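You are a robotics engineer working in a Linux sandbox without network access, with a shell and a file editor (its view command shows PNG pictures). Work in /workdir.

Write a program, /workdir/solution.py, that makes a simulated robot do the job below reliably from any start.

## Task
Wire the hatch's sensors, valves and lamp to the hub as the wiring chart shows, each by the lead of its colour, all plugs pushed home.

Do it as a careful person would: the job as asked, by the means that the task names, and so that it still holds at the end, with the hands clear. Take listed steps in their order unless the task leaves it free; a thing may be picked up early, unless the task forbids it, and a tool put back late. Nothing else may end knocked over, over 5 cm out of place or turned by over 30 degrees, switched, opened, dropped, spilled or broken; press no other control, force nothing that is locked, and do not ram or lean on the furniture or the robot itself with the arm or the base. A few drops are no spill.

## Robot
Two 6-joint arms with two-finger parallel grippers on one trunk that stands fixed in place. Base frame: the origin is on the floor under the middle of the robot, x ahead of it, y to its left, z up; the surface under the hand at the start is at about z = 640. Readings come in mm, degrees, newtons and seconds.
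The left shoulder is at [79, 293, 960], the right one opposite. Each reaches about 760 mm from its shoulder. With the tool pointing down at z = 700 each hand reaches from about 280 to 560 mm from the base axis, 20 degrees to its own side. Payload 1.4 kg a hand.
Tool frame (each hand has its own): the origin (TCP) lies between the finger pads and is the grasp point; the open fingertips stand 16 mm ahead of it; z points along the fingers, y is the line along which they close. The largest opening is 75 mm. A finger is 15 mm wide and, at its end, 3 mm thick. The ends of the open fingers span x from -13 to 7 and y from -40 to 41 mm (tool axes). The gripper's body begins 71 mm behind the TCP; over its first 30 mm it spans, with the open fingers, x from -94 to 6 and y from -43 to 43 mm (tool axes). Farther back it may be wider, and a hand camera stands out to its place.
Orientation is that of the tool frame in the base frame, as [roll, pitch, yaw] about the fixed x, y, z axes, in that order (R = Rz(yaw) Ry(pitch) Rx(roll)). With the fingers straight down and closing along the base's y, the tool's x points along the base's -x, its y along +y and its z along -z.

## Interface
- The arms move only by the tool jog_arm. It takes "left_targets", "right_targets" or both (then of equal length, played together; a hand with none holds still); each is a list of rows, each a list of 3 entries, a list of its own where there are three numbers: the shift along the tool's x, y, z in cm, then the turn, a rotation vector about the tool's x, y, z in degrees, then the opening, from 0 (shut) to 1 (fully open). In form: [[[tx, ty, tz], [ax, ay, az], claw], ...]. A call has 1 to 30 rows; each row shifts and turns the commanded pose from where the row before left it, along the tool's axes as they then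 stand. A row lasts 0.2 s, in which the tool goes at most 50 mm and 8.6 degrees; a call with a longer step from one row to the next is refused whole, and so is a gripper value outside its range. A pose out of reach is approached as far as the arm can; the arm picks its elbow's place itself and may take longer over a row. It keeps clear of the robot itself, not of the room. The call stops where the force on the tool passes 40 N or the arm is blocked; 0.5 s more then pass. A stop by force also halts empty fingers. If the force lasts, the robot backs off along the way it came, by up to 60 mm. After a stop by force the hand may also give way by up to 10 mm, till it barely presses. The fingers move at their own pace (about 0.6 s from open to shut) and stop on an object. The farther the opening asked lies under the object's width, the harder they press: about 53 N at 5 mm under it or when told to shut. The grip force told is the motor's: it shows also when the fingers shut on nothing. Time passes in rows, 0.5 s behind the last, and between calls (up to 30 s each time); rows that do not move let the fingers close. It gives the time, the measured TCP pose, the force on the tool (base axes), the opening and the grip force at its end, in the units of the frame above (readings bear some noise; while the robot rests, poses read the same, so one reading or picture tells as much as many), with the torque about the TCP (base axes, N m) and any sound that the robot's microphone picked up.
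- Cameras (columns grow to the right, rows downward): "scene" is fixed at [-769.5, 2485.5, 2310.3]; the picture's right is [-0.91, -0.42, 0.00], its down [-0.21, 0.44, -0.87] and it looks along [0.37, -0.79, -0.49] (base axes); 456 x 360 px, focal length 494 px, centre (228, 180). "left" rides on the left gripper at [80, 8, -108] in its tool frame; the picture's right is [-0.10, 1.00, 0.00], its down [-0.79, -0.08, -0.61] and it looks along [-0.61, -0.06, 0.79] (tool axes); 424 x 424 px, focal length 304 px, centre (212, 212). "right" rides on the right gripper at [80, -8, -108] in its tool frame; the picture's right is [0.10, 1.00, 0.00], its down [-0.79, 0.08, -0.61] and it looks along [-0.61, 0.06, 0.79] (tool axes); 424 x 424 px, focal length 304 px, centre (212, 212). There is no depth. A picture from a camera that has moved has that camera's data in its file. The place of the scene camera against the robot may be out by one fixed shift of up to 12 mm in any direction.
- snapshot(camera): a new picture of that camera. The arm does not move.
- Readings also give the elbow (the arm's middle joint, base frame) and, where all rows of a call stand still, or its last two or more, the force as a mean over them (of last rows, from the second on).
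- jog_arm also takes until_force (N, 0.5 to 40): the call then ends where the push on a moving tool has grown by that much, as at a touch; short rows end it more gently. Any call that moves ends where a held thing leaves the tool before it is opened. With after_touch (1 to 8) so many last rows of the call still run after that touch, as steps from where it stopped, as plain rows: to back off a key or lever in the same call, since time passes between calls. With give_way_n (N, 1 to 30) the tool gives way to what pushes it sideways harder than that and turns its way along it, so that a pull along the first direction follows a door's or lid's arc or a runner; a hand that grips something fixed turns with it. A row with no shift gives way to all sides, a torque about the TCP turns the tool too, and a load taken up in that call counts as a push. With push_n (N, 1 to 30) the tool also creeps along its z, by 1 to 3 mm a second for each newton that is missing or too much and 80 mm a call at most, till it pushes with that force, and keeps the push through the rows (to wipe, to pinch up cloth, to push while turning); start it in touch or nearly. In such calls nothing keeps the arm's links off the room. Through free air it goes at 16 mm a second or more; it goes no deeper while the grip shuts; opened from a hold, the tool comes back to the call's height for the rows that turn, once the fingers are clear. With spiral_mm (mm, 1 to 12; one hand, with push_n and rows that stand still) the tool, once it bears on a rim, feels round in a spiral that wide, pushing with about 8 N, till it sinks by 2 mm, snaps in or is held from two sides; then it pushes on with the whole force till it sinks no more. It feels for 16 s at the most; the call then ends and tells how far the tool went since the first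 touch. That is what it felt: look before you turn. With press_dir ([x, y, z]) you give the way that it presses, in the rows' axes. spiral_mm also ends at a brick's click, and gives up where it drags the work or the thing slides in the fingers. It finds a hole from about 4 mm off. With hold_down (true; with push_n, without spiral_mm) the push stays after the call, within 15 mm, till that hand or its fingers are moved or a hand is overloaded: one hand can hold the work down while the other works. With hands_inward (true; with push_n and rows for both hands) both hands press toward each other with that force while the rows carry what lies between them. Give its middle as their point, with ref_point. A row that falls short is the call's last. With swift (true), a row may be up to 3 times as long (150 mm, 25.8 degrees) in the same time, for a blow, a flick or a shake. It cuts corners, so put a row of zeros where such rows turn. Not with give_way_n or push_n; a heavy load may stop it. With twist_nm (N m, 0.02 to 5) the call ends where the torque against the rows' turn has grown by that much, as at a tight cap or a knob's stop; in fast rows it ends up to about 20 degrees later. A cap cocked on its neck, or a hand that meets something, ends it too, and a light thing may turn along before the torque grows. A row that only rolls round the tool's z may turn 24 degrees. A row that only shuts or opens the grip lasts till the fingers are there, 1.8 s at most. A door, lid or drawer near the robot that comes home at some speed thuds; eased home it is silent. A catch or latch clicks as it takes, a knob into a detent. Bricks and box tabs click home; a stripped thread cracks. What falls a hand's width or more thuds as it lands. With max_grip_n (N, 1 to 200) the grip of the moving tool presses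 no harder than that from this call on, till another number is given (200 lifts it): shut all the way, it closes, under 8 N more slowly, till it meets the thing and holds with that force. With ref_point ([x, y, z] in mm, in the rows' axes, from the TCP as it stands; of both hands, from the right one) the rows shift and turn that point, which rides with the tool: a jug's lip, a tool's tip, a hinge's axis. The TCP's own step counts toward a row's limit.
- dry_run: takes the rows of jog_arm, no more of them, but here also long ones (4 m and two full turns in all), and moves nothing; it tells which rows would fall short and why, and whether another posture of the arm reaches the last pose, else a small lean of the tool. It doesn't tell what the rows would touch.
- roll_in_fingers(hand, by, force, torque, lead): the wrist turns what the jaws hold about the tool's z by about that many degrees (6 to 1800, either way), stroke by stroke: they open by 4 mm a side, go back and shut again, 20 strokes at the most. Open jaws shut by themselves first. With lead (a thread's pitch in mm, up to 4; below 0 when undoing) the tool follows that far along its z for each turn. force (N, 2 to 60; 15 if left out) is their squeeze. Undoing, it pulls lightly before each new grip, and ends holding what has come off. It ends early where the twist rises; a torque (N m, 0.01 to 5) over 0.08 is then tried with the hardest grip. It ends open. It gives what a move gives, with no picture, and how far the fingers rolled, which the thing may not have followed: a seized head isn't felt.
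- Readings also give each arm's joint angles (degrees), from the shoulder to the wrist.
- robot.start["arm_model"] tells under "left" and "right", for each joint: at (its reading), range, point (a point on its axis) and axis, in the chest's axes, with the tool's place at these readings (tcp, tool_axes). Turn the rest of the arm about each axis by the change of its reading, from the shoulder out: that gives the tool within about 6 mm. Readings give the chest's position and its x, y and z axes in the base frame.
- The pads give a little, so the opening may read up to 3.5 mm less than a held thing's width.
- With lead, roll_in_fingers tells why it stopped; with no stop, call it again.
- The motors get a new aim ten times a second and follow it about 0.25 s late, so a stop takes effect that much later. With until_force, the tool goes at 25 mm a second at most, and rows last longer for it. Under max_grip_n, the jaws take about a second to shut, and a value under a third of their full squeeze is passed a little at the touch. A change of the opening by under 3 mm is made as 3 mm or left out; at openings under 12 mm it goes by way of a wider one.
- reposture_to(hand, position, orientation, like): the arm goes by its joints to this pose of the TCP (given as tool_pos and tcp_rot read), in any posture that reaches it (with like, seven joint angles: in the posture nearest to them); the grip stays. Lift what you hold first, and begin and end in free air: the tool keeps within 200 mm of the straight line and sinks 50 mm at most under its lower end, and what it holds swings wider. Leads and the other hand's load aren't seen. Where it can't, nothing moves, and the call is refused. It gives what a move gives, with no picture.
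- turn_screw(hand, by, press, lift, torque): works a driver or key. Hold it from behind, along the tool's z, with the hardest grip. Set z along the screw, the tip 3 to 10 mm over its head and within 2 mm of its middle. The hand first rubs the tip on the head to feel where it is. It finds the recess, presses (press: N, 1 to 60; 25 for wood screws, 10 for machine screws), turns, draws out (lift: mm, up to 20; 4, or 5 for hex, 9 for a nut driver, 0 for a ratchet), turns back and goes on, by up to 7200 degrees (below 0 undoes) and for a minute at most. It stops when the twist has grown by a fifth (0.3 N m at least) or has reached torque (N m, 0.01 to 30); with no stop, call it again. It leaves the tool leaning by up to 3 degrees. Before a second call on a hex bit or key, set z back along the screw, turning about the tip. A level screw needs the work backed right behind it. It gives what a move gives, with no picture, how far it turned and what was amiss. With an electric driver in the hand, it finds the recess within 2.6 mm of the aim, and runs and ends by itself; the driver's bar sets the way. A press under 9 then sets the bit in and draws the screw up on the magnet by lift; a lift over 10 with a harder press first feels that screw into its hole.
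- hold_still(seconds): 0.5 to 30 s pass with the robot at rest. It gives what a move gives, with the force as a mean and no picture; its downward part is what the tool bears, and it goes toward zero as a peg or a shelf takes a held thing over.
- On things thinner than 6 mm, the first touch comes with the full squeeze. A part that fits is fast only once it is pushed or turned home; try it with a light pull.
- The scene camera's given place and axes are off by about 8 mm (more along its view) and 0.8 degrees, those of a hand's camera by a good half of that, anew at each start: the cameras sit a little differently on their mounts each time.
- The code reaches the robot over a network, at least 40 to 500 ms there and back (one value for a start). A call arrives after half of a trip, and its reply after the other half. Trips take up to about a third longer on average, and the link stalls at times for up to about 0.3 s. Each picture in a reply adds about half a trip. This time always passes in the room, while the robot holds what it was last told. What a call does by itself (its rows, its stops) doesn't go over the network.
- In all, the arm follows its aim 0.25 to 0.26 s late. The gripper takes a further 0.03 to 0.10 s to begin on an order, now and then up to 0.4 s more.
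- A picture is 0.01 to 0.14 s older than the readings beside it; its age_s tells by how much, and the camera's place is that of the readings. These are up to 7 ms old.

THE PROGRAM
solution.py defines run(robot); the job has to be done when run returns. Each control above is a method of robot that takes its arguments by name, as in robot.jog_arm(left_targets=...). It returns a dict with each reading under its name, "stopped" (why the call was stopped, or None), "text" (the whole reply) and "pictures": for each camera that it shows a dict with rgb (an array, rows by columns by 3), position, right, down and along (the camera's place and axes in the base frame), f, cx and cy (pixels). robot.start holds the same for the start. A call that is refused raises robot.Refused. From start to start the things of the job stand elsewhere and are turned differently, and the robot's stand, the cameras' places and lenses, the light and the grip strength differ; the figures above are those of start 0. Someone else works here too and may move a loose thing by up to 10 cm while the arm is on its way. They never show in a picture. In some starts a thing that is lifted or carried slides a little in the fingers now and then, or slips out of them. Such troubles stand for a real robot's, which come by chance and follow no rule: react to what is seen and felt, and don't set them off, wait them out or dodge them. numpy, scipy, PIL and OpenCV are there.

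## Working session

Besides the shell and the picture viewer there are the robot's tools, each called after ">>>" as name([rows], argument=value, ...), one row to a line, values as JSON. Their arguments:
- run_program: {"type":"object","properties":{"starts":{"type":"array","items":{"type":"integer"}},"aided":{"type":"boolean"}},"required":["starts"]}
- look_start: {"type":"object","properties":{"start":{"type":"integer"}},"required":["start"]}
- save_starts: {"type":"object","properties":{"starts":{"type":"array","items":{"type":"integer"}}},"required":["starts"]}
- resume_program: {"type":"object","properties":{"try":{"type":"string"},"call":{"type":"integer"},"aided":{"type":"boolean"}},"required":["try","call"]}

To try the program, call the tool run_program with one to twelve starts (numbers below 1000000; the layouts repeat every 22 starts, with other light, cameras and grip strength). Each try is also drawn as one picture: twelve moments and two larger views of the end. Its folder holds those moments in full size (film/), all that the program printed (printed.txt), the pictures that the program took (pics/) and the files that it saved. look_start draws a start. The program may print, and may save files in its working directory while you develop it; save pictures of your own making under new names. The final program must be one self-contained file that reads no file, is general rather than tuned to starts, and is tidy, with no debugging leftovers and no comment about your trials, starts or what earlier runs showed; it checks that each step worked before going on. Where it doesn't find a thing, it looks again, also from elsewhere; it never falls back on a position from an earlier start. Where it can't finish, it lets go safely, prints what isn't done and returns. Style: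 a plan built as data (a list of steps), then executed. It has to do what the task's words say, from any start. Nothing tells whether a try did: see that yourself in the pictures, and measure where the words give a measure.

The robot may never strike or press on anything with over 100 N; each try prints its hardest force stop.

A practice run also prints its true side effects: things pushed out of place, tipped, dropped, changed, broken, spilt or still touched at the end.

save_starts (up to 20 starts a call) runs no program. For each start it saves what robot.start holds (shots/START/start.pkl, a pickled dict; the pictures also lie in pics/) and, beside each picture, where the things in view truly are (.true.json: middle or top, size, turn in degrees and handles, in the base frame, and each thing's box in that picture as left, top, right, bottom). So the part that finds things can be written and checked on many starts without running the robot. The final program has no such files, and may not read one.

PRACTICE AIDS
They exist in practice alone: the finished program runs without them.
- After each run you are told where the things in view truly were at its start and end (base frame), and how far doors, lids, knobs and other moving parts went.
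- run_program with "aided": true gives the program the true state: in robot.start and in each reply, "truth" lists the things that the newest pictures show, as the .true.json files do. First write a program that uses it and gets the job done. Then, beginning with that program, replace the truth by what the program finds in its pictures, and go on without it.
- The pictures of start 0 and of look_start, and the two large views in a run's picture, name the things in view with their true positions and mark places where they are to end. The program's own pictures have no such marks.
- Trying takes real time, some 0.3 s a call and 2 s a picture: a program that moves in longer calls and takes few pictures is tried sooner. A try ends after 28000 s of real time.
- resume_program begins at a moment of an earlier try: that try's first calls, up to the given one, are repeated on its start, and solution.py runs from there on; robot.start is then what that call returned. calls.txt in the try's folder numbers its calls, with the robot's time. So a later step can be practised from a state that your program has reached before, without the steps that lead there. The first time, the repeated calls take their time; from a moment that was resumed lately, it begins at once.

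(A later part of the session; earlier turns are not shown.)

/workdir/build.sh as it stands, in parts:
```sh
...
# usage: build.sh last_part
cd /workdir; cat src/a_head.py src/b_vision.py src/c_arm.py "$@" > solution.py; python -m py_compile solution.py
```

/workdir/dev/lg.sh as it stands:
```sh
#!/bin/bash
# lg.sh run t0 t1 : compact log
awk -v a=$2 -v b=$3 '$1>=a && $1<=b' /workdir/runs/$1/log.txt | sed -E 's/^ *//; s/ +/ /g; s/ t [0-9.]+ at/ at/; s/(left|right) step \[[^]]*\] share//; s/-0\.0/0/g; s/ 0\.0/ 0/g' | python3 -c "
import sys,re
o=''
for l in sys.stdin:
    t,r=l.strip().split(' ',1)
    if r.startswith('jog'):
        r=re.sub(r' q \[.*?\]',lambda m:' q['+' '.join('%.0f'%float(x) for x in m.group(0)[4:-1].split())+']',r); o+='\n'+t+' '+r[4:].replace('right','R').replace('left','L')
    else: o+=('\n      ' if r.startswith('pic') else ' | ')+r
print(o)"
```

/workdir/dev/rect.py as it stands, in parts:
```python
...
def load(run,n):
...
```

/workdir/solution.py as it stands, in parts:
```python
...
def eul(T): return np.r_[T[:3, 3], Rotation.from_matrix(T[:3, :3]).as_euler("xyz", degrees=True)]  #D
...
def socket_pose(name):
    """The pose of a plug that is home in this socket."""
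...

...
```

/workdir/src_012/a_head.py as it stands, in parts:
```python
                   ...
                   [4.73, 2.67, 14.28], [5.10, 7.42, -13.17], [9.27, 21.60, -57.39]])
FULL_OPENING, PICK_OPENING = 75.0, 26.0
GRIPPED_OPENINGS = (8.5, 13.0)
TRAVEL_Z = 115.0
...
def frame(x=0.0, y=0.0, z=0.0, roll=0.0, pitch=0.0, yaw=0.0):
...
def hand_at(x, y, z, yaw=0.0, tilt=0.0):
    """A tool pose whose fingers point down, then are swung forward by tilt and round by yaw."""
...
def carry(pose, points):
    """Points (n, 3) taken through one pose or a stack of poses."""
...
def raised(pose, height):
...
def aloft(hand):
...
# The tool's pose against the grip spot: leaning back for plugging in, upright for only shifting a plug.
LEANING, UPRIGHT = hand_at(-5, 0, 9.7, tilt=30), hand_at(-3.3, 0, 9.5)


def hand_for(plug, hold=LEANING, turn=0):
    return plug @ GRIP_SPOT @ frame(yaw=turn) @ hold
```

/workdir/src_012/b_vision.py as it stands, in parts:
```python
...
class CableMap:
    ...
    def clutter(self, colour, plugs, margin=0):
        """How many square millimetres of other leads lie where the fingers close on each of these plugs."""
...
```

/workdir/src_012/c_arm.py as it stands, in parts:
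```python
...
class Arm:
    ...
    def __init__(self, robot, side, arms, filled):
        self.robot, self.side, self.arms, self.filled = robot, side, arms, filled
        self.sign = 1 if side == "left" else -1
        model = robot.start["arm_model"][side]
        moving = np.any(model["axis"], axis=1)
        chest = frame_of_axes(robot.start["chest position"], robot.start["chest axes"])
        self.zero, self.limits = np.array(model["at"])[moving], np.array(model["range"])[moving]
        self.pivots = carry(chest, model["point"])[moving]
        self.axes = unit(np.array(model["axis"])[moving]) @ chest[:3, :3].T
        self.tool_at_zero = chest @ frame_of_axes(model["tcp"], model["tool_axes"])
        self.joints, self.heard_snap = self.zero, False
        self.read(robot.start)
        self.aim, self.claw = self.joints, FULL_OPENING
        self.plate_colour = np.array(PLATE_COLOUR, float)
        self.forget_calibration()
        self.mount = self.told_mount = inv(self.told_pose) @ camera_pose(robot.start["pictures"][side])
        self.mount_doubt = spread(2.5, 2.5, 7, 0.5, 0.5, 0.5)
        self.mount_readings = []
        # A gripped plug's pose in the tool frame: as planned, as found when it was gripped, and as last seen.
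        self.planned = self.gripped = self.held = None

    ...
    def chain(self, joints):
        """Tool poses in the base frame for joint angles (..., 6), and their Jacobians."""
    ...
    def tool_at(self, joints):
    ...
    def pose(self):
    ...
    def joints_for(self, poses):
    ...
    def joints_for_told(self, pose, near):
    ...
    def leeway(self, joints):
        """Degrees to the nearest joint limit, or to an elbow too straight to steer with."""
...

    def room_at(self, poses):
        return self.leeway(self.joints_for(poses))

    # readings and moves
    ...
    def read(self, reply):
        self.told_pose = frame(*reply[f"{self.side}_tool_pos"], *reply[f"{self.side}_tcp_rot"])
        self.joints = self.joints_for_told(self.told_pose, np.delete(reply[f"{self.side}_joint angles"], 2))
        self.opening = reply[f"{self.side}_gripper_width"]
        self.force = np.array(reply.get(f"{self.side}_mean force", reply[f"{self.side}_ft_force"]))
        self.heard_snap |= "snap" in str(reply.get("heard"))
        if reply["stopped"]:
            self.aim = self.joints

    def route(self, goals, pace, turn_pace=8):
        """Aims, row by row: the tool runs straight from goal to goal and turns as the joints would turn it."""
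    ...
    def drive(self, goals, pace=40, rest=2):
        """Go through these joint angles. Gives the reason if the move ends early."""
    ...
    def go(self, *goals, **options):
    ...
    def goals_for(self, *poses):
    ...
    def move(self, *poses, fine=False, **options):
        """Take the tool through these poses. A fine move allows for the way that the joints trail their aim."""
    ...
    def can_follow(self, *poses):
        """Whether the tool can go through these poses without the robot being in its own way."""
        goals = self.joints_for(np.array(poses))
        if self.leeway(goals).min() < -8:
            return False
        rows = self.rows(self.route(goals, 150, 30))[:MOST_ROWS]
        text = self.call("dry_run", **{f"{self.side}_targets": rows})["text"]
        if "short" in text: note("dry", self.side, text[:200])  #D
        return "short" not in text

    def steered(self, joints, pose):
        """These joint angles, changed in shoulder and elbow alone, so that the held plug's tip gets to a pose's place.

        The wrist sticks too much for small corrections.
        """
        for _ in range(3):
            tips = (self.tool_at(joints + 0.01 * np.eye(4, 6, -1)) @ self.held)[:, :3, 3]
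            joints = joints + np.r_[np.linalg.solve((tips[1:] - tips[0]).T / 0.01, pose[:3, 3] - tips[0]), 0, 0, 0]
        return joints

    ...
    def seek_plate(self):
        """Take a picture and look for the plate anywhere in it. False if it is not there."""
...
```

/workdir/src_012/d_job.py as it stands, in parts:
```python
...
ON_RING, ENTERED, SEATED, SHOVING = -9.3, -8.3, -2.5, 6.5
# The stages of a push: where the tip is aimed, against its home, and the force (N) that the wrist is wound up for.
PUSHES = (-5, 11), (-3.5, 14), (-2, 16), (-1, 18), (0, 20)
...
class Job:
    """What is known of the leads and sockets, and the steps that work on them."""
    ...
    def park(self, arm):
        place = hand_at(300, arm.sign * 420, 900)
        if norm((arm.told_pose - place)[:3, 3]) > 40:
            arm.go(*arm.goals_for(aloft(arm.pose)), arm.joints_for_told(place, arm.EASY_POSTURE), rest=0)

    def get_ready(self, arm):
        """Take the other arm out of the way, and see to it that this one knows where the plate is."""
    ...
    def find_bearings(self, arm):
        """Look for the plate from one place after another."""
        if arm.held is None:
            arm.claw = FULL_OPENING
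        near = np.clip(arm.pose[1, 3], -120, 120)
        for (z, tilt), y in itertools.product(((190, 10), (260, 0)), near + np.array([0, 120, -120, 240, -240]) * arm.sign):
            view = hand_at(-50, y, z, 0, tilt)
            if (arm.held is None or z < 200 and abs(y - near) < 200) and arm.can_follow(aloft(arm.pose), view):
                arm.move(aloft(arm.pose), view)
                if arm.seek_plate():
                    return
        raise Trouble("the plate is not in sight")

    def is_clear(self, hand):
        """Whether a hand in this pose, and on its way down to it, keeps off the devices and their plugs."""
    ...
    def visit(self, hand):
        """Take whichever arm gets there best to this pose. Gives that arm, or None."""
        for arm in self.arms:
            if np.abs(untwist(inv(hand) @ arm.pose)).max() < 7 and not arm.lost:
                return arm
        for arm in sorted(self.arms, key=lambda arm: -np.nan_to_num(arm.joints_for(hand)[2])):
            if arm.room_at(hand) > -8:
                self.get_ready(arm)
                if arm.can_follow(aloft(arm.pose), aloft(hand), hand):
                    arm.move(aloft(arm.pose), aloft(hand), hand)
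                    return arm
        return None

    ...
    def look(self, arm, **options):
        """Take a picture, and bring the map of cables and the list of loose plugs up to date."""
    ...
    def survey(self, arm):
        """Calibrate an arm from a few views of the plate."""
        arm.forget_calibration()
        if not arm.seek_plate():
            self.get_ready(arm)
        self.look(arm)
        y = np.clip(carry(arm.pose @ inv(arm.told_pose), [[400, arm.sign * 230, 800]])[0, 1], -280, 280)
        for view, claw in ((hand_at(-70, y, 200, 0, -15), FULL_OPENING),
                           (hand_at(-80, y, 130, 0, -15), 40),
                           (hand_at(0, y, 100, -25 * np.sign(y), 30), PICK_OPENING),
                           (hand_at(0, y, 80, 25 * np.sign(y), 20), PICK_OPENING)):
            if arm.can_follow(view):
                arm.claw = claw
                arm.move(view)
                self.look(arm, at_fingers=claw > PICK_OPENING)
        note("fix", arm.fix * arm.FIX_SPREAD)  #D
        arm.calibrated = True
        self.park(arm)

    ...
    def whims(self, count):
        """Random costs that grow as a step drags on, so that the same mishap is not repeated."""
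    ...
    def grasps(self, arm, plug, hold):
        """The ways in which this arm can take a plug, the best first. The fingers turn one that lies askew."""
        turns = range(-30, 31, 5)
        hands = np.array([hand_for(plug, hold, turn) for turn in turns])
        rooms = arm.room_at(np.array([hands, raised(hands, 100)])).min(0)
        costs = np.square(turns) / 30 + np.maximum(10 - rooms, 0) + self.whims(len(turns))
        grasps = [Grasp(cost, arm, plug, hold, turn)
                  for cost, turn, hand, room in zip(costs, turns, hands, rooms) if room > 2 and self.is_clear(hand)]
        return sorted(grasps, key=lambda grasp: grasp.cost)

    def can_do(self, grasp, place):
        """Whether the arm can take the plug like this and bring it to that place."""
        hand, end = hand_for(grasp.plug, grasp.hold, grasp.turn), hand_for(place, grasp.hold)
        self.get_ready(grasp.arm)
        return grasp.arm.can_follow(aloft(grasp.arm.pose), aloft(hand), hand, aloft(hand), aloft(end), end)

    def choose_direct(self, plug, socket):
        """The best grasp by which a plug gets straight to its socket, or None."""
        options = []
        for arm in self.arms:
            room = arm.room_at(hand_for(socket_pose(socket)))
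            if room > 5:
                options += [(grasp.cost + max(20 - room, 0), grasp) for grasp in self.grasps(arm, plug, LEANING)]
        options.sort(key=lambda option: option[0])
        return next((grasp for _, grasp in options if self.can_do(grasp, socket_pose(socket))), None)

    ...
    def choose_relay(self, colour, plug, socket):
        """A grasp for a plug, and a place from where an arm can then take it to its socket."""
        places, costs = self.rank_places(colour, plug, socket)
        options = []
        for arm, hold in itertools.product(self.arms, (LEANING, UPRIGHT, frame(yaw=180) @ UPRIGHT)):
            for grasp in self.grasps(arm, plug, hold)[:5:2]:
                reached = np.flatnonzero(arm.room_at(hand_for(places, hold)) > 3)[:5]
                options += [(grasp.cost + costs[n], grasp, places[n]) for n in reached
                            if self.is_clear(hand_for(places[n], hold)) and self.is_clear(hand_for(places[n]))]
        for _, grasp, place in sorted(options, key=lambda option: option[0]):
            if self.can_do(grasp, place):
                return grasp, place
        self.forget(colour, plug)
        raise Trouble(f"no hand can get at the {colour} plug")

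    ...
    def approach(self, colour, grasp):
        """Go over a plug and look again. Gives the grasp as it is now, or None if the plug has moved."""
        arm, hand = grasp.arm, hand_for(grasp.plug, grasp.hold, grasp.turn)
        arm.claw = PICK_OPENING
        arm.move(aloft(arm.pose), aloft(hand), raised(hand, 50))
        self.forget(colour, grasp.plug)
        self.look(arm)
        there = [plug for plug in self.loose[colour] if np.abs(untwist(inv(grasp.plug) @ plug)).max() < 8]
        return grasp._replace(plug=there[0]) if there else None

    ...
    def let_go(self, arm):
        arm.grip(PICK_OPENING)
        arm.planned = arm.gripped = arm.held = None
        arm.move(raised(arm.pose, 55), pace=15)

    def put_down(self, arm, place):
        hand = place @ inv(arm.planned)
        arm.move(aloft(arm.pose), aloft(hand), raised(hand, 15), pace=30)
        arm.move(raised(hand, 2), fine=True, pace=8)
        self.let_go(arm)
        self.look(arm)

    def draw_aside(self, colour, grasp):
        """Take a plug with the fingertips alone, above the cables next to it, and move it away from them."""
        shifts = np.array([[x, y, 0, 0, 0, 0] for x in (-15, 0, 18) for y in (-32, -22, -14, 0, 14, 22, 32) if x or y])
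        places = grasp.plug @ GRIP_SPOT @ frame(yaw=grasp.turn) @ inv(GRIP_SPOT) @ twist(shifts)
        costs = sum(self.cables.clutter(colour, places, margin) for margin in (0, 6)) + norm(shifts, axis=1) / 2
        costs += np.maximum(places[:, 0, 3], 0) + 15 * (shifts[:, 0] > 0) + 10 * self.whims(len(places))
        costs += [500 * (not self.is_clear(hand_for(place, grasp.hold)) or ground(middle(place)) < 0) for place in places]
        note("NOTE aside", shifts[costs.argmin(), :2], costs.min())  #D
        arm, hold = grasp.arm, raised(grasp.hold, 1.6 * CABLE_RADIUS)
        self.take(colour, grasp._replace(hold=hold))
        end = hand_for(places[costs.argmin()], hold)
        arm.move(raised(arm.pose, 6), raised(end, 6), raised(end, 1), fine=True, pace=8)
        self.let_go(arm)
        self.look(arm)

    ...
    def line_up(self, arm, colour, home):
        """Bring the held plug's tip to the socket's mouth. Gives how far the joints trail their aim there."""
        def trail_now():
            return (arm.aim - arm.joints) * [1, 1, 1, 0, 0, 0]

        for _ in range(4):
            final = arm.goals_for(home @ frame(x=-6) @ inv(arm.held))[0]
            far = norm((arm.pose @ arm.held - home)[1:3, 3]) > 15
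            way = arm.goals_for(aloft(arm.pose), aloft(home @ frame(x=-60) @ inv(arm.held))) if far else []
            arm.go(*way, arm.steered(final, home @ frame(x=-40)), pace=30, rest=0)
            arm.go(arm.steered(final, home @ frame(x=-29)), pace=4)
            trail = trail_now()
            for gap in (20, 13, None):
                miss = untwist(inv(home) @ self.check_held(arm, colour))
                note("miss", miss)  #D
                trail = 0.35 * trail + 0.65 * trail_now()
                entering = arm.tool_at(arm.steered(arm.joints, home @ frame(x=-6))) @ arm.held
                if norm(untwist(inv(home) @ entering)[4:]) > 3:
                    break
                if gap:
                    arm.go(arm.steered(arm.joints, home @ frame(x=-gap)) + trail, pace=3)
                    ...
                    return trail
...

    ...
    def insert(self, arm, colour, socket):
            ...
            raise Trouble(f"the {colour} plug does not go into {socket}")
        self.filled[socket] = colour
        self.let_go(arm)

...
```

```bash
cd /workdir && python3 - <<'EOF'
import re
def sub(path, old, new, n=1):
    s=open(path).read(); assert s.count(old)==n, (path, old, s.count(old)); open(path,'w').write(s.replace(old,new))
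A,C,D='src/a_head.py','src/c_arm.py','src/d_job.py'
sub(A,'''FULL_OPENING, PICK_OPENING =''','''# The robot's platform in the base frame, and the balls round the wrist and the left hand (x, y, z, radius in
# the tool frame) that the robot keeps off it.
PLATFORM_FRONT, PLATFORM_Z, PLATFORM_HALF = 148.0, 825.5, 23.5
WRIST_RADIUS = 64.0
HAND_BALLS = np.array([[84, 9, -121, 34], [-7, -5, 10, 57], [-4, -51, -52, 31],
                       [-78, -38, -61, 45], [-44, 0, -176, 46], [-42, 17, -39, 74]])
FULL_OPENING, PICK_OPENING =''')
sub(A,'''LEANING, UPRIGHT = hand_at(-5, 0, 9.7, tilt=30), hand_at(-3.3, 0, 9.5)
''','''LEANING, UPRIGHT = hand_at(-5, 0, 9.7, tilt=30), hand_at(-3.3, 0, 9.5)
# All holds that will do for shifting a plug, with their costs. Leaning sideways gets the wrist off the platform.
SHIFTING_HOLDS = [(0, LEANING)] + [(abs(roll), frame(roll=roll, yaw=yaw) @ raised(UPRIGHT, abs(roll) / 4))
                                   for yaw in (0, 180) for roll in (0, -6, 6, -12, 12)]
''')
sub(C,'''        self.joints, self.heard_snap = self.zero, False
''','''        self.joints, self.heard_snap, self.caution = self.zero, False, 0
''')
sub(C,'''    def room_at(self, poses):
        return self.leeway(self.joints_for(poses))
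''','''    def clearance(self, joints):
        """Millimetres between the robot's platform and the wrist or hand."""
        joints = np.nan_to_num(joints, nan=180)
        forearm = self.chain(np.where([1, 1, 1, 0, 0, 0], joints, self.zero))[0] @ inv(self.tool_at_zero)
        balls = np.concatenate([carry(forearm, self.pivots[3:4]),
                                carry(self.chain(joints)[0], HAND_BALLS[:, :3] * [1, self.sign, 1])], -2)
        beyond = np.stack([balls[..., 0] - PLATFORM_FRONT, np.abs(balls[..., 2] - PLATFORM_Z) - PLATFORM_HALF])
        gaps = norm(beyond.clip(0), axis=0) + np.minimum(beyond.max(0), 0)
        return (gaps - np.r_[WRIST_RADIUS, HAND_BALLS[:, 3]]).min(-1) - self.caution

    def room_at(self, poses):
        """How easily the tool gets to these poses: the joints' leeway, or less if the platform is near."""
        joints = self.joints_for(poses)
        return np.minimum(self.leeway(joints), self.clearance(joints) / 2)

    def cleared(self, *poses):
        """These poses, each shifted forward as far as it takes to keep well off the platform."""
        poses = np.array(poses)
        for _ in range(8):
            joints = self.joints_for(poses)
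            lack = np.where(np.isnan(joints[:, 0]), 20 * (poses[:, 0, 3] < 0), 20 - self.clearance(joints))
            if lack.max() <= 0:
                break
            poses[:, 0, 3] += (lack > 0) * np.maximum(lack, 10)
        return poses

    def way_to(self, end, start=None):
        """Poses that lead the tool up, round the platform, over the plugs and down to a pose."""
        def climb(pose):
            return [raised(pose, height) for height in np.arange(20, TRAVEL_Z - 15 - pose[2, 3], 27)]

        start = self.pose if start is None else start
        tops = self.cleared(aloft(start), aloft(end))
        first, last = self.joints_for(tops)
        if np.isnan(first + last).any():
            return [*tops, end]
        across = self.tool_at(np.linspace(first, last, 2 + int(np.abs(last - first).max() / 25)))
        across[:, :3, 3] = np.linspace(*tops[:, :3, 3], len(across))
        return [*self.cleared(*climb(start), *across, *climb(end)[::-1]), end]
''')
sub(C,'''                self.aim = self.joints
                return reply''','''                self.aim = self.joints
                self.caution = min(self.caution + 5 * ("robot's body" in reply["text"]), 15)
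                return reply''')
sub(C,"self.route(goals, 150, 30)","self.route(goals, 300, 50)")
sub(D,'''            arm.go(*arm.goals_for(aloft(arm.pose)), arm.joints_for_told(place, arm.EASY_POSTURE), rest=0)''',
'''            arm.move(*arm.way_to(arm.tool_at(arm.joints_for_told(place, arm.EASY_POSTURE))), rest=0)''')
sub(D,'''            view = hand_at(-50, y, z, 0, tilt)
            if (arm.held is None or z < 200 and abs(y - near) < 200) and arm.can_follow(aloft(arm.pose), view):
                arm.move(aloft(arm.pose), view)
                if arm.seek_plate():
                    return
''','''            lead_allows = arm.held is None or (z < 200 and abs(y - near) < 200)
            if lead_allows and arm.go_near(hand_at(-50, y, z, 0, tilt)) and arm.seek_plate():
                return
''')
sub(C,'''    def steered(self''','''    def go_near(self, pose):
        """Take the tool as near to a pose as the platform allows. False if it does not get there."""
        way = self.way_to(self.cleared(pose)[0])
        return self.can_follow(*way) and not self.drive(self.goals_for(*way))

    def steered(self''')
sub(D,'''            if arm.room_at(hand) > -8:
                self.get_ready(arm)
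                if arm.can_follow(aloft(arm.pose), aloft(hand), hand):
                    arm.move(aloft(arm.pose), aloft(hand), hand)
                    return arm
''','''            if arm.room_at(arm.cleared(hand)[0]) > -8:
                self.get_ready(arm)
                if arm.go_near(hand):
                    return arm
''')
sub(D,'''            if arm.can_follow(view):
                arm.claw = claw
                arm.move(view)
                self.look''','''            arm.claw = claw
            if arm.go_near(view):
                self.look''')
sub(D,"raised(hands, 100)])).min(0)","raised(hands, 14)])).min(0)")
sub(D,'''        hand, end = hand_for(grasp.plug, grasp.hold, grasp.turn), hand_for(place, grasp.hold)
        self.get_ready(grasp.arm)
        return grasp.arm.can_follow(aloft(grasp.arm.pose), aloft(hand), hand, aloft(hand), aloft(end), end)
''','''        arm, hand = grasp.arm, hand_for(grasp.plug, grasp.hold, grasp.turn)
        self.get_ready(arm)
        above, low = arm.cleared(raised(hand, 50))[0], raised(hand, 14)
        return arm.can_follow(*arm.way_to(above), (above + low) / 2, low, hand, *arm.way_to(hand_for(place, grasp.hold), hand))
''')
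sub(D,"for _, grasp in options if self.can_do","for _, grasp in options[:8] if self.can_do")
sub(D,'''        for arm, hold in itertools.product(self.arms, (LEANING, UPRIGHT, frame(yaw=180) @ UPRIGHT)):
            for grasp in self.grasps(arm, plug, hold)[:5:2]:
                reached = np.flatnonzero(arm.room_at(hand_for(places, hold)) > 3)[:5]
                options += [(grasp.cost + costs[n], grasp, places[n]) for n in reached
                            if self.is_clear(hand_for(places[n], hold)) and self.is_clear(hand_for(places[n]))]
        for _, grasp, place in sorted(options, key=lambda option: option[0]):
''','''        for arm, (awkwardness, hold) in itertools.product(self.arms, SHIFTING_HOLDS):
            grasps = self.grasps(arm, plug, hold)[:3:2]
            reached = np.flatnonzero(arm.room_at(hand_for(places, hold)) > 5) if grasps else []
            free = [n for n in reached if self.is_clear(hand_for(places[n], hold)) and self.is_clear(hand_for(places[n]))]
            options += [(awkwardness + grasp.cost + costs[n], grasp, places[n]) for grasp in grasps for n in free[:5:4]]
        for _, grasp, place in sorted(options, key=lambda option: option[0])[:30]:
''')
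sub(D,"        arm.move(aloft(arm.pose), aloft(hand), raised(hand, 50))","        arm.move(*arm.way_to(arm.cleared(raised(hand, 50))[0]))")
sub(D,"        arm.move(raised(arm.pose, 55), pace=15)","        arm.move(raised(arm.pose, 16), *arm.cleared(raised(arm.pose, 30), raised(arm.pose, 55)), pace=17)")
sub(D,"        arm.move(aloft(arm.pose), aloft(hand), raised(hand, 15), pace=30)","        arm.move(*arm.way_to(raised(hand, 15)), pace=30)")
sub(D,"arm.goals_for(aloft(arm.pose), aloft(home @ frame(x=-60) @ inv(arm.held)))","arm.goals_for(*arm.way_to(aloft(home @ frame(x=-60) @ inv(arm.held))))")
sub(D,"arm.can_follow(aloft(arm.pose), aloft(hand), hand):\n                self.put_down","arm.room_at(hand) > 3 and arm.can_follow(*arm.way_to(hand)):\n                self.put_down")
sub(D,'''        costs = sum(self.cables.clutter(colour, places, margin) for margin in (0, 6)) + norm(shifts, axis=1) / 2
        costs += np.maximum(places[:, 0, 3], 0) + 15 * (shifts[:, 0] > 0) + 10 * self.whims(len(places))
''','''        costs = self.cables.clutter(colour, places) + self.cables.clutter(colour, places, margin=6) / 5 + norm(shifts, axis=1) / 2
        costs += np.maximum(places[:, 0, 3], 0) + 30 * (shifts[:, 0] > 0) + 10 * self.whims(len(places))
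        costs += 10 * np.maximum(8 - grasp.arm.room_at(hand_for(places, grasp.hold)), 0)
''')
sub(D,"        self.filled[socket] = colour\n","        self.filled[socket], arm.caution = colour, 0\n")
EOF
grep -n "aloft" src/d_job.py; ./build.sh src/d_job.py src/e_run.py; ls shots | tr '\n' ' '; dev/lg.sh 012_start16 1409 1690 | cut -c1-210 | grep -vE "^[0-9]+ [0-9]+ [LR] [0-9] " | head -50
```

```text
321:            way = arm.goals_for(*arm.way_to(aloft(home @ frame(x=-60) @ inv(arm.held)))) if far else []
0 1 10 11 12 13 14 15 16 17 18 19 2 3 4 5 6 7 8 9  | dry left left hand would fall short: row 6, 7, 8 (row 6: the arm would meet the robot's body; short by 23.0 mm and 5.0 degrees; another posture of the arm reaches the last pose) | CHOSE green hub port 4 left
1413 458 L 22 at [-144.1 -159.5 64.6 0 -30.5 -78.4] q[73 59 81 8 84 -10] lag [0.5 2.3 -10.7 13.6 1.3 1.3] F [-0.6 1.9 1.1] w 25.90 0.20
      pic 137  0.91 n 23
      pic 138  0.95 n 19 | plug [-149.4 -193.8 6.2 0 0 -98.4] 0.97 hand [-0.4 0.7 13.8 -0.1 0.2 19.8]
      pic 139  0.94 n 17 | plug [-149.5 -193.8 6.0 0 0.1 -98.5] 1.00 hand [0.9 0.9 0.8 -0.1 0.1 19.9]
1438 465 L 18 at [40.1 -17.4 42.6 1.7 -28.1 -3.6] q[52 64 75 20 110 39] lag [-0.5 -1.6 -4.0 10.0 3.4 0] F [-3.1 3.0 2.1] w 10.80 55.50
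      pic 140  0.94 n 90 | held [-0.4 0.3 -0.3 0 0 0] 0.82 wide [1.4 -0.1 -0.2 0 -1.0 0] 0.82 | miss [-25.1 -6.2 0.2 0.2 0.9 -2.2]
      pic 141  0.92 n 92 | held [-0.5 0.3 -0.3 0 -0.1 0.1] 0.82 wide [1.3 0 -0.1 0 -1.1 0.1] 0.85 | miss [-19.8 -3.8 -0.2 -0.5 0.7 -1.6]
      pic 142  0.93 n 89 | held [-0.6 0.3 -0.3 0 -0.1 0.1] 0.82 wide [1.4 -0.1 0 0 -1.4 0] 0.82 | miss [-12.0 -3.2 0.9 -1.6 0.2 -1.0]
      pic 143  0.90 n 82 | held [-0.4 0.3 -0.4 0 0.1 0.1] 0.82 wide [1.4 0 -0.3 0 -0.8 0.1] 0.82 | miss [-26.9 -8.0 -2.6 -0.1 1.3 -2.3]
      pic 144  0.92 n 76 | held [-0.5 0.3 -0.3 0 0 0.1] 0.82 wide [1.4 0 -0.2 0 -1.0 0.1] 0.82 | miss [-21.4 0.6 -4.7 -0.3 1.4 -1.4]
      pic 145  0.93 n 85 | held [-0.5 0.3 -0.3 0 -0.1 0.1] 0.82 wide [1.4 -0.1 -0.1 0 -1.3 0] 0.82 | miss [-11.5 -3.6 1.9 -1.8 0.6 -1.2]
      pic 146  0.92 n 86 | held [-0.4 0.4 -0.3 0 0 0.2] 0.82 wide [1.4 0 -0.3 0 -0.8 0.2] 0.82 | miss [-27.6 -5.6 -1.2 0 1.3 -2.3]
      pic 147  0.90 n 89 | held [-0.6 0.3 -0.2 0 -0.2 0.2] 0.82 wide [1.2 0 0 0 -1.4 0.2] 0.82 | miss [-17.3 -5.2 1.1 -1.0 0.7 -1.7]
      pic 148  0.93 n 84 | held [-0.6 0.3 -0.3 0 -0.1 0.1] 0.82 wide [1.4 -0.1 0 0 -1.5 0.1] 0.82 | miss [-11.7 -3.2 0.5 -1.5 0.8 -1.4]
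      pic 149  0.91 n 85 | held [-0.4 0.3 -0.3 0 0 0.2] 0.82 wide [1.4 0 -0.3 0 -0.7 0.2] 0.82 | miss [-26.7 -6.6 -0.9 -0.1 1.4 -2.6]
      pic 150  0.92 n 90 | held [-0.6 0.3 -0.2 0 -0.2 0.1] 0.82 wide [1.1 0 0.1 0 -1.4 0.1] 0.85 | miss [-18.9 -5.0 1.0 -0.8 1.0 -2.0]
      pic 151  0.93 n 84 | held [-0.6 0.3 -0.2 0 -0.2 0.1] 0.85 wide [1.1 0 0.1 0 -1.5 0.2] 0.82 | miss [-13.8 -2.0 -1.0 -1.0 1.0 -1.5]
      pic 152  0.88 n 78 | held [-0.6 0.3 -0.3 0 -0.1 0] 0.82 wide [1.1 0 0 0 -1.1 0.1] 0.85 | ENTRY [-11.8 -2.3 -3.2 -1.7 1.9 -1.4]
      pic 153  0.92 n 90 | held [1.7 0.3 -1.2 0 -0.4 0.3] 0.82 wide [0.7 0.1 0.3 0 -1.6 0.3] 0.85 | miss [-22.0 -5.5 0.1 -0.2 0.8 -2.2]
      pic 154  0.95 n 94 | held [1.7 0.3 -1.1 0 -0.4 0.3] 0.82 wide [0.6 0.1 0.4 0 -1.5 0.3] 0.85 | miss [-21.0 -2.5 -1.0 -0.2 1.0 -2.0]
      pic 155  0.94 n 89 | held [1.6 0.3 -1.1 0 -0.6 0.2] 0.82 wide [0.5 0 0.7 0 -2.3 0.1] 0.82 | miss [-12.3 -3.0 1.1 -1.1 0.4 -1.6]
      pic 156  0.93 n 85 | held [1.8 0.3 -1.2 0 -0.4 0.3] 0.85 wide [0.7 0.1 0.3 0 -1.5 0.3] 0.82 | miss [-26.6 -7.4 -1.5 0.2 1.4 -2.8]
      pic 157  0.94 n 80 | held [1.7 0.3 -1.1 0 -0.4 0.3] 0.82 wide [0.7 0.1 0.3 0 -1.5 0.3] 0.82 | miss [-20.2 -1.1 -2.3 -0.3 1.4 -1.9]
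      pic 158  0.93 n 88 | held [1.6 0.3 -1.1 0 -0.5 0.2] 0.80 wide [0.6 0 0.6 0 -2.1 0.1] 0.85 | miss [-11.8 -4.1 2.1 -1.6 0.7 -1.7]
      pic 159  0.94 n 88 | held [1.8 0.3 -1.2 0 -0.4 0.3] 0.82 wide [0.8 0.1 0.2 0 -1.4 0.2] 0.82 | miss [-26.8 -7.6 -1.3 0.1 1.4 -2.9]
      pic 160  0.93 n 82 | held [1.7 0.3 -1.2 0 -0.4 0.3] 0.82 wide [0.6 0.1 0.3 0 -1.4 0.2] 0.82 | miss [-19.9 -2.1 -2.3 -0.5 1.1 -2.0]
      pic 161  0.94 n 89 | held [1.7 0.3 -1.1 0 -0.5 0.2] 0.82 wide [0.7 0 0.5 0 -1.9 0.1] 0.85 | miss [-11.2 -3.6 2.4 -1.6 0.5 -1.7]
      pic 162  0.90 n 84 | held [1.7 0.3 -1.2 0 -0.4 0.3] 0.82 wide [0.8 0.1 0.3 0 -1.5 0.2] 0.82 | miss [-26.7 -7.5 -1.4 -0.1 1.3 -2.9]
      pic 163  0.93 n 88 | held [1.7 0.3 -1.2 0 -0.4 0.3] 0.85 wide [0.6 0.1 0.4 0 -1.5 0.3] 0.82 | miss [-19.6 -3.6 -1.1 -0.7 1.3 -2.1]
      pic 164  0.93 n 88 | held [1.6 0.3 -1.1 0 -0.5 0.2] 0.85 wide [0.4 0 0.8 0 -2.5 0.3] 0.85 | miss [-12.7 -4.0 1.6 -1.6 0.9 -1.9] | TROUBLE the green plug does not line up with its socket
1666 528 L 12 at [12.7 -122.1 30.8 -0.6 -29.4 -0.7] q[61 84 36 41 113 51] lag [1.4 0.5 -0.8 5.5 11.0 9.3] F [-2.9 5.7 1.7] w 10.80 55.10
      pic 165  0.97 n 89
1680 533 L 18 at [-93.4 475.8 237.7 0.6 0.6 6.8] q[-23 13 111 55 90 -22] lag [-2.5 -20.1 -0.5 29.5 -0.7 -10.6] F [-1.4 -0.5 -0.1] w 25.80 0.10 | CHOSE green hub port 4 right [52.9 -129.9 6.2 0 0 -20.7] turn 0
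1683 535 R 13 at [16.2 -118.3 63.0 -1.1 -29.0 -19.2] q[27 35 132 -6 114 50] lag [-0.7 -4.8 2.1 -7.7 4.8 8.5] F [-0.1 -0.2 1.0] w 26.20 00
      pic 166  0.88 n 99
      pic 167  0.73 n 75 | plug [52.8 -129.7 5.7 0 0.1 -20.6] 1.00 hand [-1.4 -1.1 13.8 -0.2 0.1 0.2]
      pic 168  0.91 n 53 | plug [53.0 -129.5 5.2 0 0.1 -20.5] 1.00 hand [0.5 0.6 0.8 0.4 -0.2 0.1]
```

```bash
cd /workdir && dev/lg.sh 012_start16 1438 1512 | sed -E 's/held \[.*wide \[[^]]*\] [0-9.]+//; s/ w 10.*//' | cut -c1-210
```

```text
1438 465 L 18 at [40.1 -17.4 42.6 1.7 -28.1 -3.6] q[52 64 75 20 110 39] lag [-0.5 -1.6 -4.0 10.0 3.4 0] F [-3.1 3.0 2.1]
1443 466 L 5 at [54.6 -21.8 43.5 0.3 -29.2 -2.3] q[51 65 72 20 109 39] lag [-0.1 -4.8 4.3 13.8 5.3 2.6] F [-3.0 4.1 2.0]
      pic 140  0.94 n 90 |  | miss [-25.1 -6.2 0.2 0.2 0.9 -2.2]
1450 468 L 5 at [60.7 -19.5 43.9 -0.7 -29.3 -1.3] q[50 65 72 19 109 39] lag [-0.1 -5.4 3.8 9.7 5.0 1.2] F [-0.7 0.8 0.9]
      pic 141  0.92 n 92 |  | miss [-19.8 -3.8 -0.2 -0.5 0.7 -1.6]
1457 470 L 5 at [67.7 -19.5 44.3 -1.8 -29.7 -0.2] q[49 65 72 18 108 39] lag [-0.3 -4.3 2.1 9.0 4.2 0.5] F [-2.3 2.5 1.9]
      pic 142  0.93 n 89 |  | miss [-12.0 -3.2 0.9 -1.6 0.2 -1.0]
1462 472 L 1 at [42.5 -22.4 37.5 0.4 -27.9 -3.4] q[52 65 74 19 109 39] lag [1.4 -12.9 6.4 19.5 13.1 2.6] F [2.4 -3.4 -2.4]
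1467 473 L 5 at [53.2 -23.3 41.9 -0.1 -28.7 -2.3] q[51 65 72 19 109 39] lag [0 -7.0 6.8 13.0 10.5 2.2] F [-3.3 4.0 1.4]
      pic 143  0.90 n 82 |  | miss [-26.9 -8.0 -2.6 -0.1 1.3 -2.3]
1476 475 L 6 at [58.7 -16.7 41.2 -0.5 -28.6 -1.3] q[50 65 73 19 108 39] lag [0.4 -10.1 5.3 4.6 4.1 0.7] F [1.6 -2.3 -1.6]
      pic 144  0.92 n 76 |  | miss [-21.4 0.6 -4.7 -0.3 1.4 -1.4]
1483 477 L 6 at [68.2 -19.4 45.1 -2.0 -29.5 -0.2] q[49 65 72 18 108 38] lag [0.7 -8.8 6.6 6.2 4.3 1.7] F [-1.9 2.2 -0.1]
      pic 145  0.93 n 85 |  | miss [-11.5 -3.6 1.9 -1.8 0.6 -1.2]
1489 479 L 1 at [41.0 -20.8 38.4 0.6 -27.7 -3.7] q[52 64 75 19 108 38] lag [1.9 -9.2 1.9 17.9 15.0 4.5] F [-0.8 0.7 -0.8]
1493 480 L 5 at [51.5 -21.4 42.3 0.2 -28.6 -2.6] q[51 65 73 19 109 39] lag [0.1 -3.2 0.3 13.2 10.9 3.7] F [-3.1 4.1 1.9]
      pic 146  0.92 n 86 |  | miss [-27.6 -5.6 -1.2 0 1.3 -2.3]
1499 482 L 6 at [62.8 -20.7 45.2 -1.1 -29.3 -1.2] q[50 65 72 19 108 38] lag [0.5 -6.5 9.0 3.1 4.3 1.2] F [-0.5 0 1.4]
      pic 147  0.90 n 89 |  | miss [-17.3 -5.2 1.1 -1.0 0.7 -1.7]
1507 484 L 5 at [68.0 -19.6 44.5 -1.7 -29.1 -0.7] q[49 66 71 19 108 38] lag [0.3 -7.2 10.6 1.4 4.3 1.6] F [-1.8 1.4 1.5]
      pic 148  0.93 n 84 |  | miss [-11.7 -3.2 0.5 -1.5 0.8 -1.4]
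```

```bash
cd /workdir && time python3 dev/fake.py 17 14 13 16 0 1 2 3 4 5 6 7 8 9 10 11 12 15 18 19 2>&1 | cut -c1-400
```

```text
17 | green? | green? | red?
14 | green? | green? | red?
13 | green? | green? | red?
16 | green? | blue? | red?
0 | green? | green? | blue>port 6 l F t0 [-73 306  91]>[-100  289   75] 1.0s | red?
1 | green?
2 | green? | green?
3 | green? | red?
4 | yellow? | green? | green? | blue? | red?
5
6 | orange? | purple?
7 | yellow>port 2 r F t0 [ -36 -305  -90]>[ -10 -209  -75] 1.2s | green? | orange>port 1 r L t0 [  36 -305  -90]>[   8 -209  -75] 1.3s
8 | green? | green?
9 | green? | orange>port 1 r F t0 [  36 -305  -90]>[ -10 -269  -75] 1.2s
10 | blue>port 6 l F t0 [-72 305  90]>[-82 249  75] 1.1s
11 | yellow>port 2 r L t0 [ -36 -305  -90]>[ -82 -249  -75] 1.0s | orange>port 1 r L t0 [  36 -305  -90]>[ -64 -229  -75] 1.3s | blue>port 6 l L t0 [-72 307  90]>[-100  209   75] 1.2s
12 | green? | purple>port 3 l F t0 [ -1 307  90]>[-10 269  75] 1.2s
15 | green? | red?
18 | green? | blue>port 6 l F t0 [-73 306  90]>[-82 269  75] 1.4s
19
real	2m9.509s
user	2m7.048s
sys	0m1.301s
```

```bash
cd /workdir && python3 - <<'EOF'
def sub(path, old, new, n=1):
    s=open(path).read(); assert s.count(old)==n, (path, old, s.count(old)); open(path,'w').write(s.replace(old,new))
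D='src/d_job.py'
sub(D,'''        def trail_now():
            return (arm.aim - arm.joints) * [1, 1, 1, 0, 0, 0]

''','''        large = np.array([1, 1, 1, 0, 0, 0])
''')
sub(D,"            trail = trail_now()\n","            trail = arm.aim - arm.joints\n")
sub(D,"                trail = 0.35 * trail + 0.65 * trail_now()\n",
'''                trail += (1 - 0.35 * large) * (arm.aim - arm.joints - trail)
                if gap == GAPS[0]:
                    # A wrist that is aimed at where it has stuck stays there.
                    trail *= large
''')
sub(D,"for gap in (20, 13, None):","for gap in (*GAPS, None):")
sub(D,'''# The stages of a push''','''# How far before its home a plug's tip stops to be looked at.
GAPS = 20, 13
# The stages of a push''')
EOF
./build.sh src/d_job.py src/e_run.py
cat > dev/fake2.py <<'EOF'
import pickle,sys,os,glob
os.makedirs('/tmp/fk',exist_ok=True); os.chdir('/tmp/fk')
exec(open('/workdir/solution.py').read())
for s in sys.argv[1:]:
    class R:
        start=pickle.load(open(f'/workdir/shots/{s}/start.pkl','rb'))
        class Refused(Exception): pass
        def snapshot(s,camera): return {'pictures':s.start['pictures']}
        def jog_arm(s,**k): return s.start
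        def dry_run(s,**k): R.n=len(list(k.values())[0]); return {'text':''}
    j=Job(R())
    for a in j.arms: assert a.seek_plate(); j.look(a)
    for c,sock,p in (('green','rack sensor',(-144,305,90)),('green','hub port 4',(-149,-191,-98)),('green','hub port 4',(-144,-236,-90)),('red','signal lamp',(-108,-305,-90)),('red','hub port 5',(-125,135,93))):
        P=frame(p[0],p[1],6.2,yaw=p[2]); t=time.time()
        g=j.choose_direct(P,sock); pl=None
        try:
            if g is None: g,pl=j.choose_relay(c,P,sock)
        except Trouble as e: print(s,e); continue
        h=hand_for(P,g.hold,g.turn); q=g.arm.joints_for(h)
        w=g.arm.way_to(hand_for(socket_pose(sock) if pl is None else pl,g.hold),h)
        print(s,c,p,g.arm.side,'turn',g.turn,'hold',eul(g.hold@frame(pitch=180))[3:].round(),'clr %.0f lee %.0f'%(g.arm.clearance(q),g.arm.leeway(q)),None if pl is None else eul(pl)[[0,1,5]].round(),'rows',R.n,'%.1fs'%(time.time()-t),' '.join('%d/%d'%(x[0,3],x[2,3]) for x in w[:8]))
EOF
python3 dev/fake2.py 17 14 13 16
```

```text
17 green (-144, 305, 90) left turn 0 hold [  0.0 -30.0   0.0] clr 17 lee 13 None rows 21 0.3s -115/35 -96/62 -84/89 -84/115 -43/115 -2/115 38/115 79/115
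17 green (-149, -191, -98) left turn 5 hold [  0.0 -30.0   0.0] clr 15 lee 57 None rows 19 0.2s -120/35 -128/62 -128/89 -127/115 -58/115 10/115 79/115 79/90
17 green (-144, -236, -90) left turn 5 hold [  0.0 -30.0   0.0] clr 22 lee 62 None rows 18 0.2s -134/35 -134/62 -118/89 -128/115 -24/115 79/115 79/90 79/63
17 red (-108, -305, -90) right turn 25 hold [  0.0 -30.0   0.0] clr 23 lee 4 None rows 21 0.2s -110/35 -80/62 -83/89 -83/115 -42/115 -2/115 38/115 79/115
17 red (-125, 135, 93) right turn -5 hold [  0.0 -30.0   0.0] clr 14 lee 54 None rows 20 0.2s -97/35 -105/62 -93/89 -102/115 -42/115 18/115 79/115 79/90
14 green (-144, 305, 90) right turn 0 hold [  0.0 -30.0   0.0] clr 30 lee 59 None rows 19 0.2s -144/35 -144/62 -144/89 -134/115 -63/115 8/115 79/115 79/90
14 green (-149, -191, -98) right turn 15 hold [  0.0 -30.0   0.0] clr 21 lee 6 None rows 21 0.3s -121/35 -105/62 -97/89 -97/115 -53/115 -9/115 34/115 79/115
14 green (-144, -236, -90) right turn 0 hold [  0.0 -30.0   0.0] clr 19 lee 16 None rows 21 0.3s -117/35 -99/62 -91/89 -91/115 -48/115 -6/115 36/115 79/115
14 red (-108, -305, -90) right turn 0 hold [  0.0 -30.0   0.0] clr 38 lee 22 None rows 20 0.2s -108/35 -98/62 -95/89 -94/115 -51/115 -7/115 35/115 79/115
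14 red (-125, 135, 93) right turn 0 hold [  0.0 -30.0   0.0] clr 38 lee 41 None rows 19 0.2s -123/35 -123/62 -123/89 -123/115 -55/115 11/115 79/115 79/90
13 green (-144, 305, 90) left turn 0 hold [  0.0 -30.0   0.0] clr 29 lee 13 None rows 20 0.3s -134/35 -114/62 -108/89 -108/115 -61/115 -14/115 32/115 79/115
13 green (-149, -191, -98) right turn 0 hold [  0.0  -0.0 180.0] clr 24 lee 39 [ -46.0 -189.0  -75.0] rows 20 1.1s -145/35 -119/62 -100/89 -99/115 -76/115 -53/115 -53/89 -53/62
13 green (-144, -236, -90) right turn 0 hold [  0.0  -0.0 180.0] clr 19 lee 30 [ -46.0 -229.0  -75.0] rows 20 1.1s -134/35 -108/62 -97/89 -95/115 -53/115 -53/89 -53/62 -53/35
13 red (-108, -305, -90) right turn 15 hold [  0.0 -30.0   0.0] clr 38 lee 7 None rows 22 0.2s -109/35 -99/62 -87/89 -87/115 -45/115 -4/115 37/115 79/115
13 red (-125, 135, 93) right turn 0 hold [  0.0 -30.0   0.0] clr 30 lee 61 None rows 20 0.2s -123/35 -113/62 -113/89 -113/115 -49/115 14/115 79/115 79/90
16 green (-144, 305, 90) left turn -15 hold [  0.0 -30.0   0.0] clr 38 lee 11 None rows 20 0.2s -145/35 -135/62 -135/89 -135/115 -81/115 -28/115 25/115 79/115
16 green (-149, -191, -98) right turn 0 hold [  0.0  -0.0 180.0] clr 23 lee 28 [ -64.0 -189.0  -75.0] rows 19 1.2s -145/35 -125/62 -107/89 -105/115 -88/115 -71/115 -71/89 -71/62
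16 green (-144, -236, -90) right turn 20 hold [  0.0 -30.0   0.0] clr 7 lee 3 None rows 20 0.2s -120/35 -103/62 -94/89 -94/115 -36/115 21/115 79/115 79/90
16 red (-108, -305, -90) right turn 0 hold [  0.0 -30.0   0.0] clr 35 lee 10 None rows 22 0.2s -108/35 -85/62 -79/89 -78/115 -47/115 -15/115 15/115 47/115
16 red (-125, 135, 93) right turn 0 hold [  0.0 -30.0   0.0] clr 49 lee 59 None rows 19 0.2s -123/35 -123/62 -123/89 -123/115 -55/115 11/115 79/115 79/90
```

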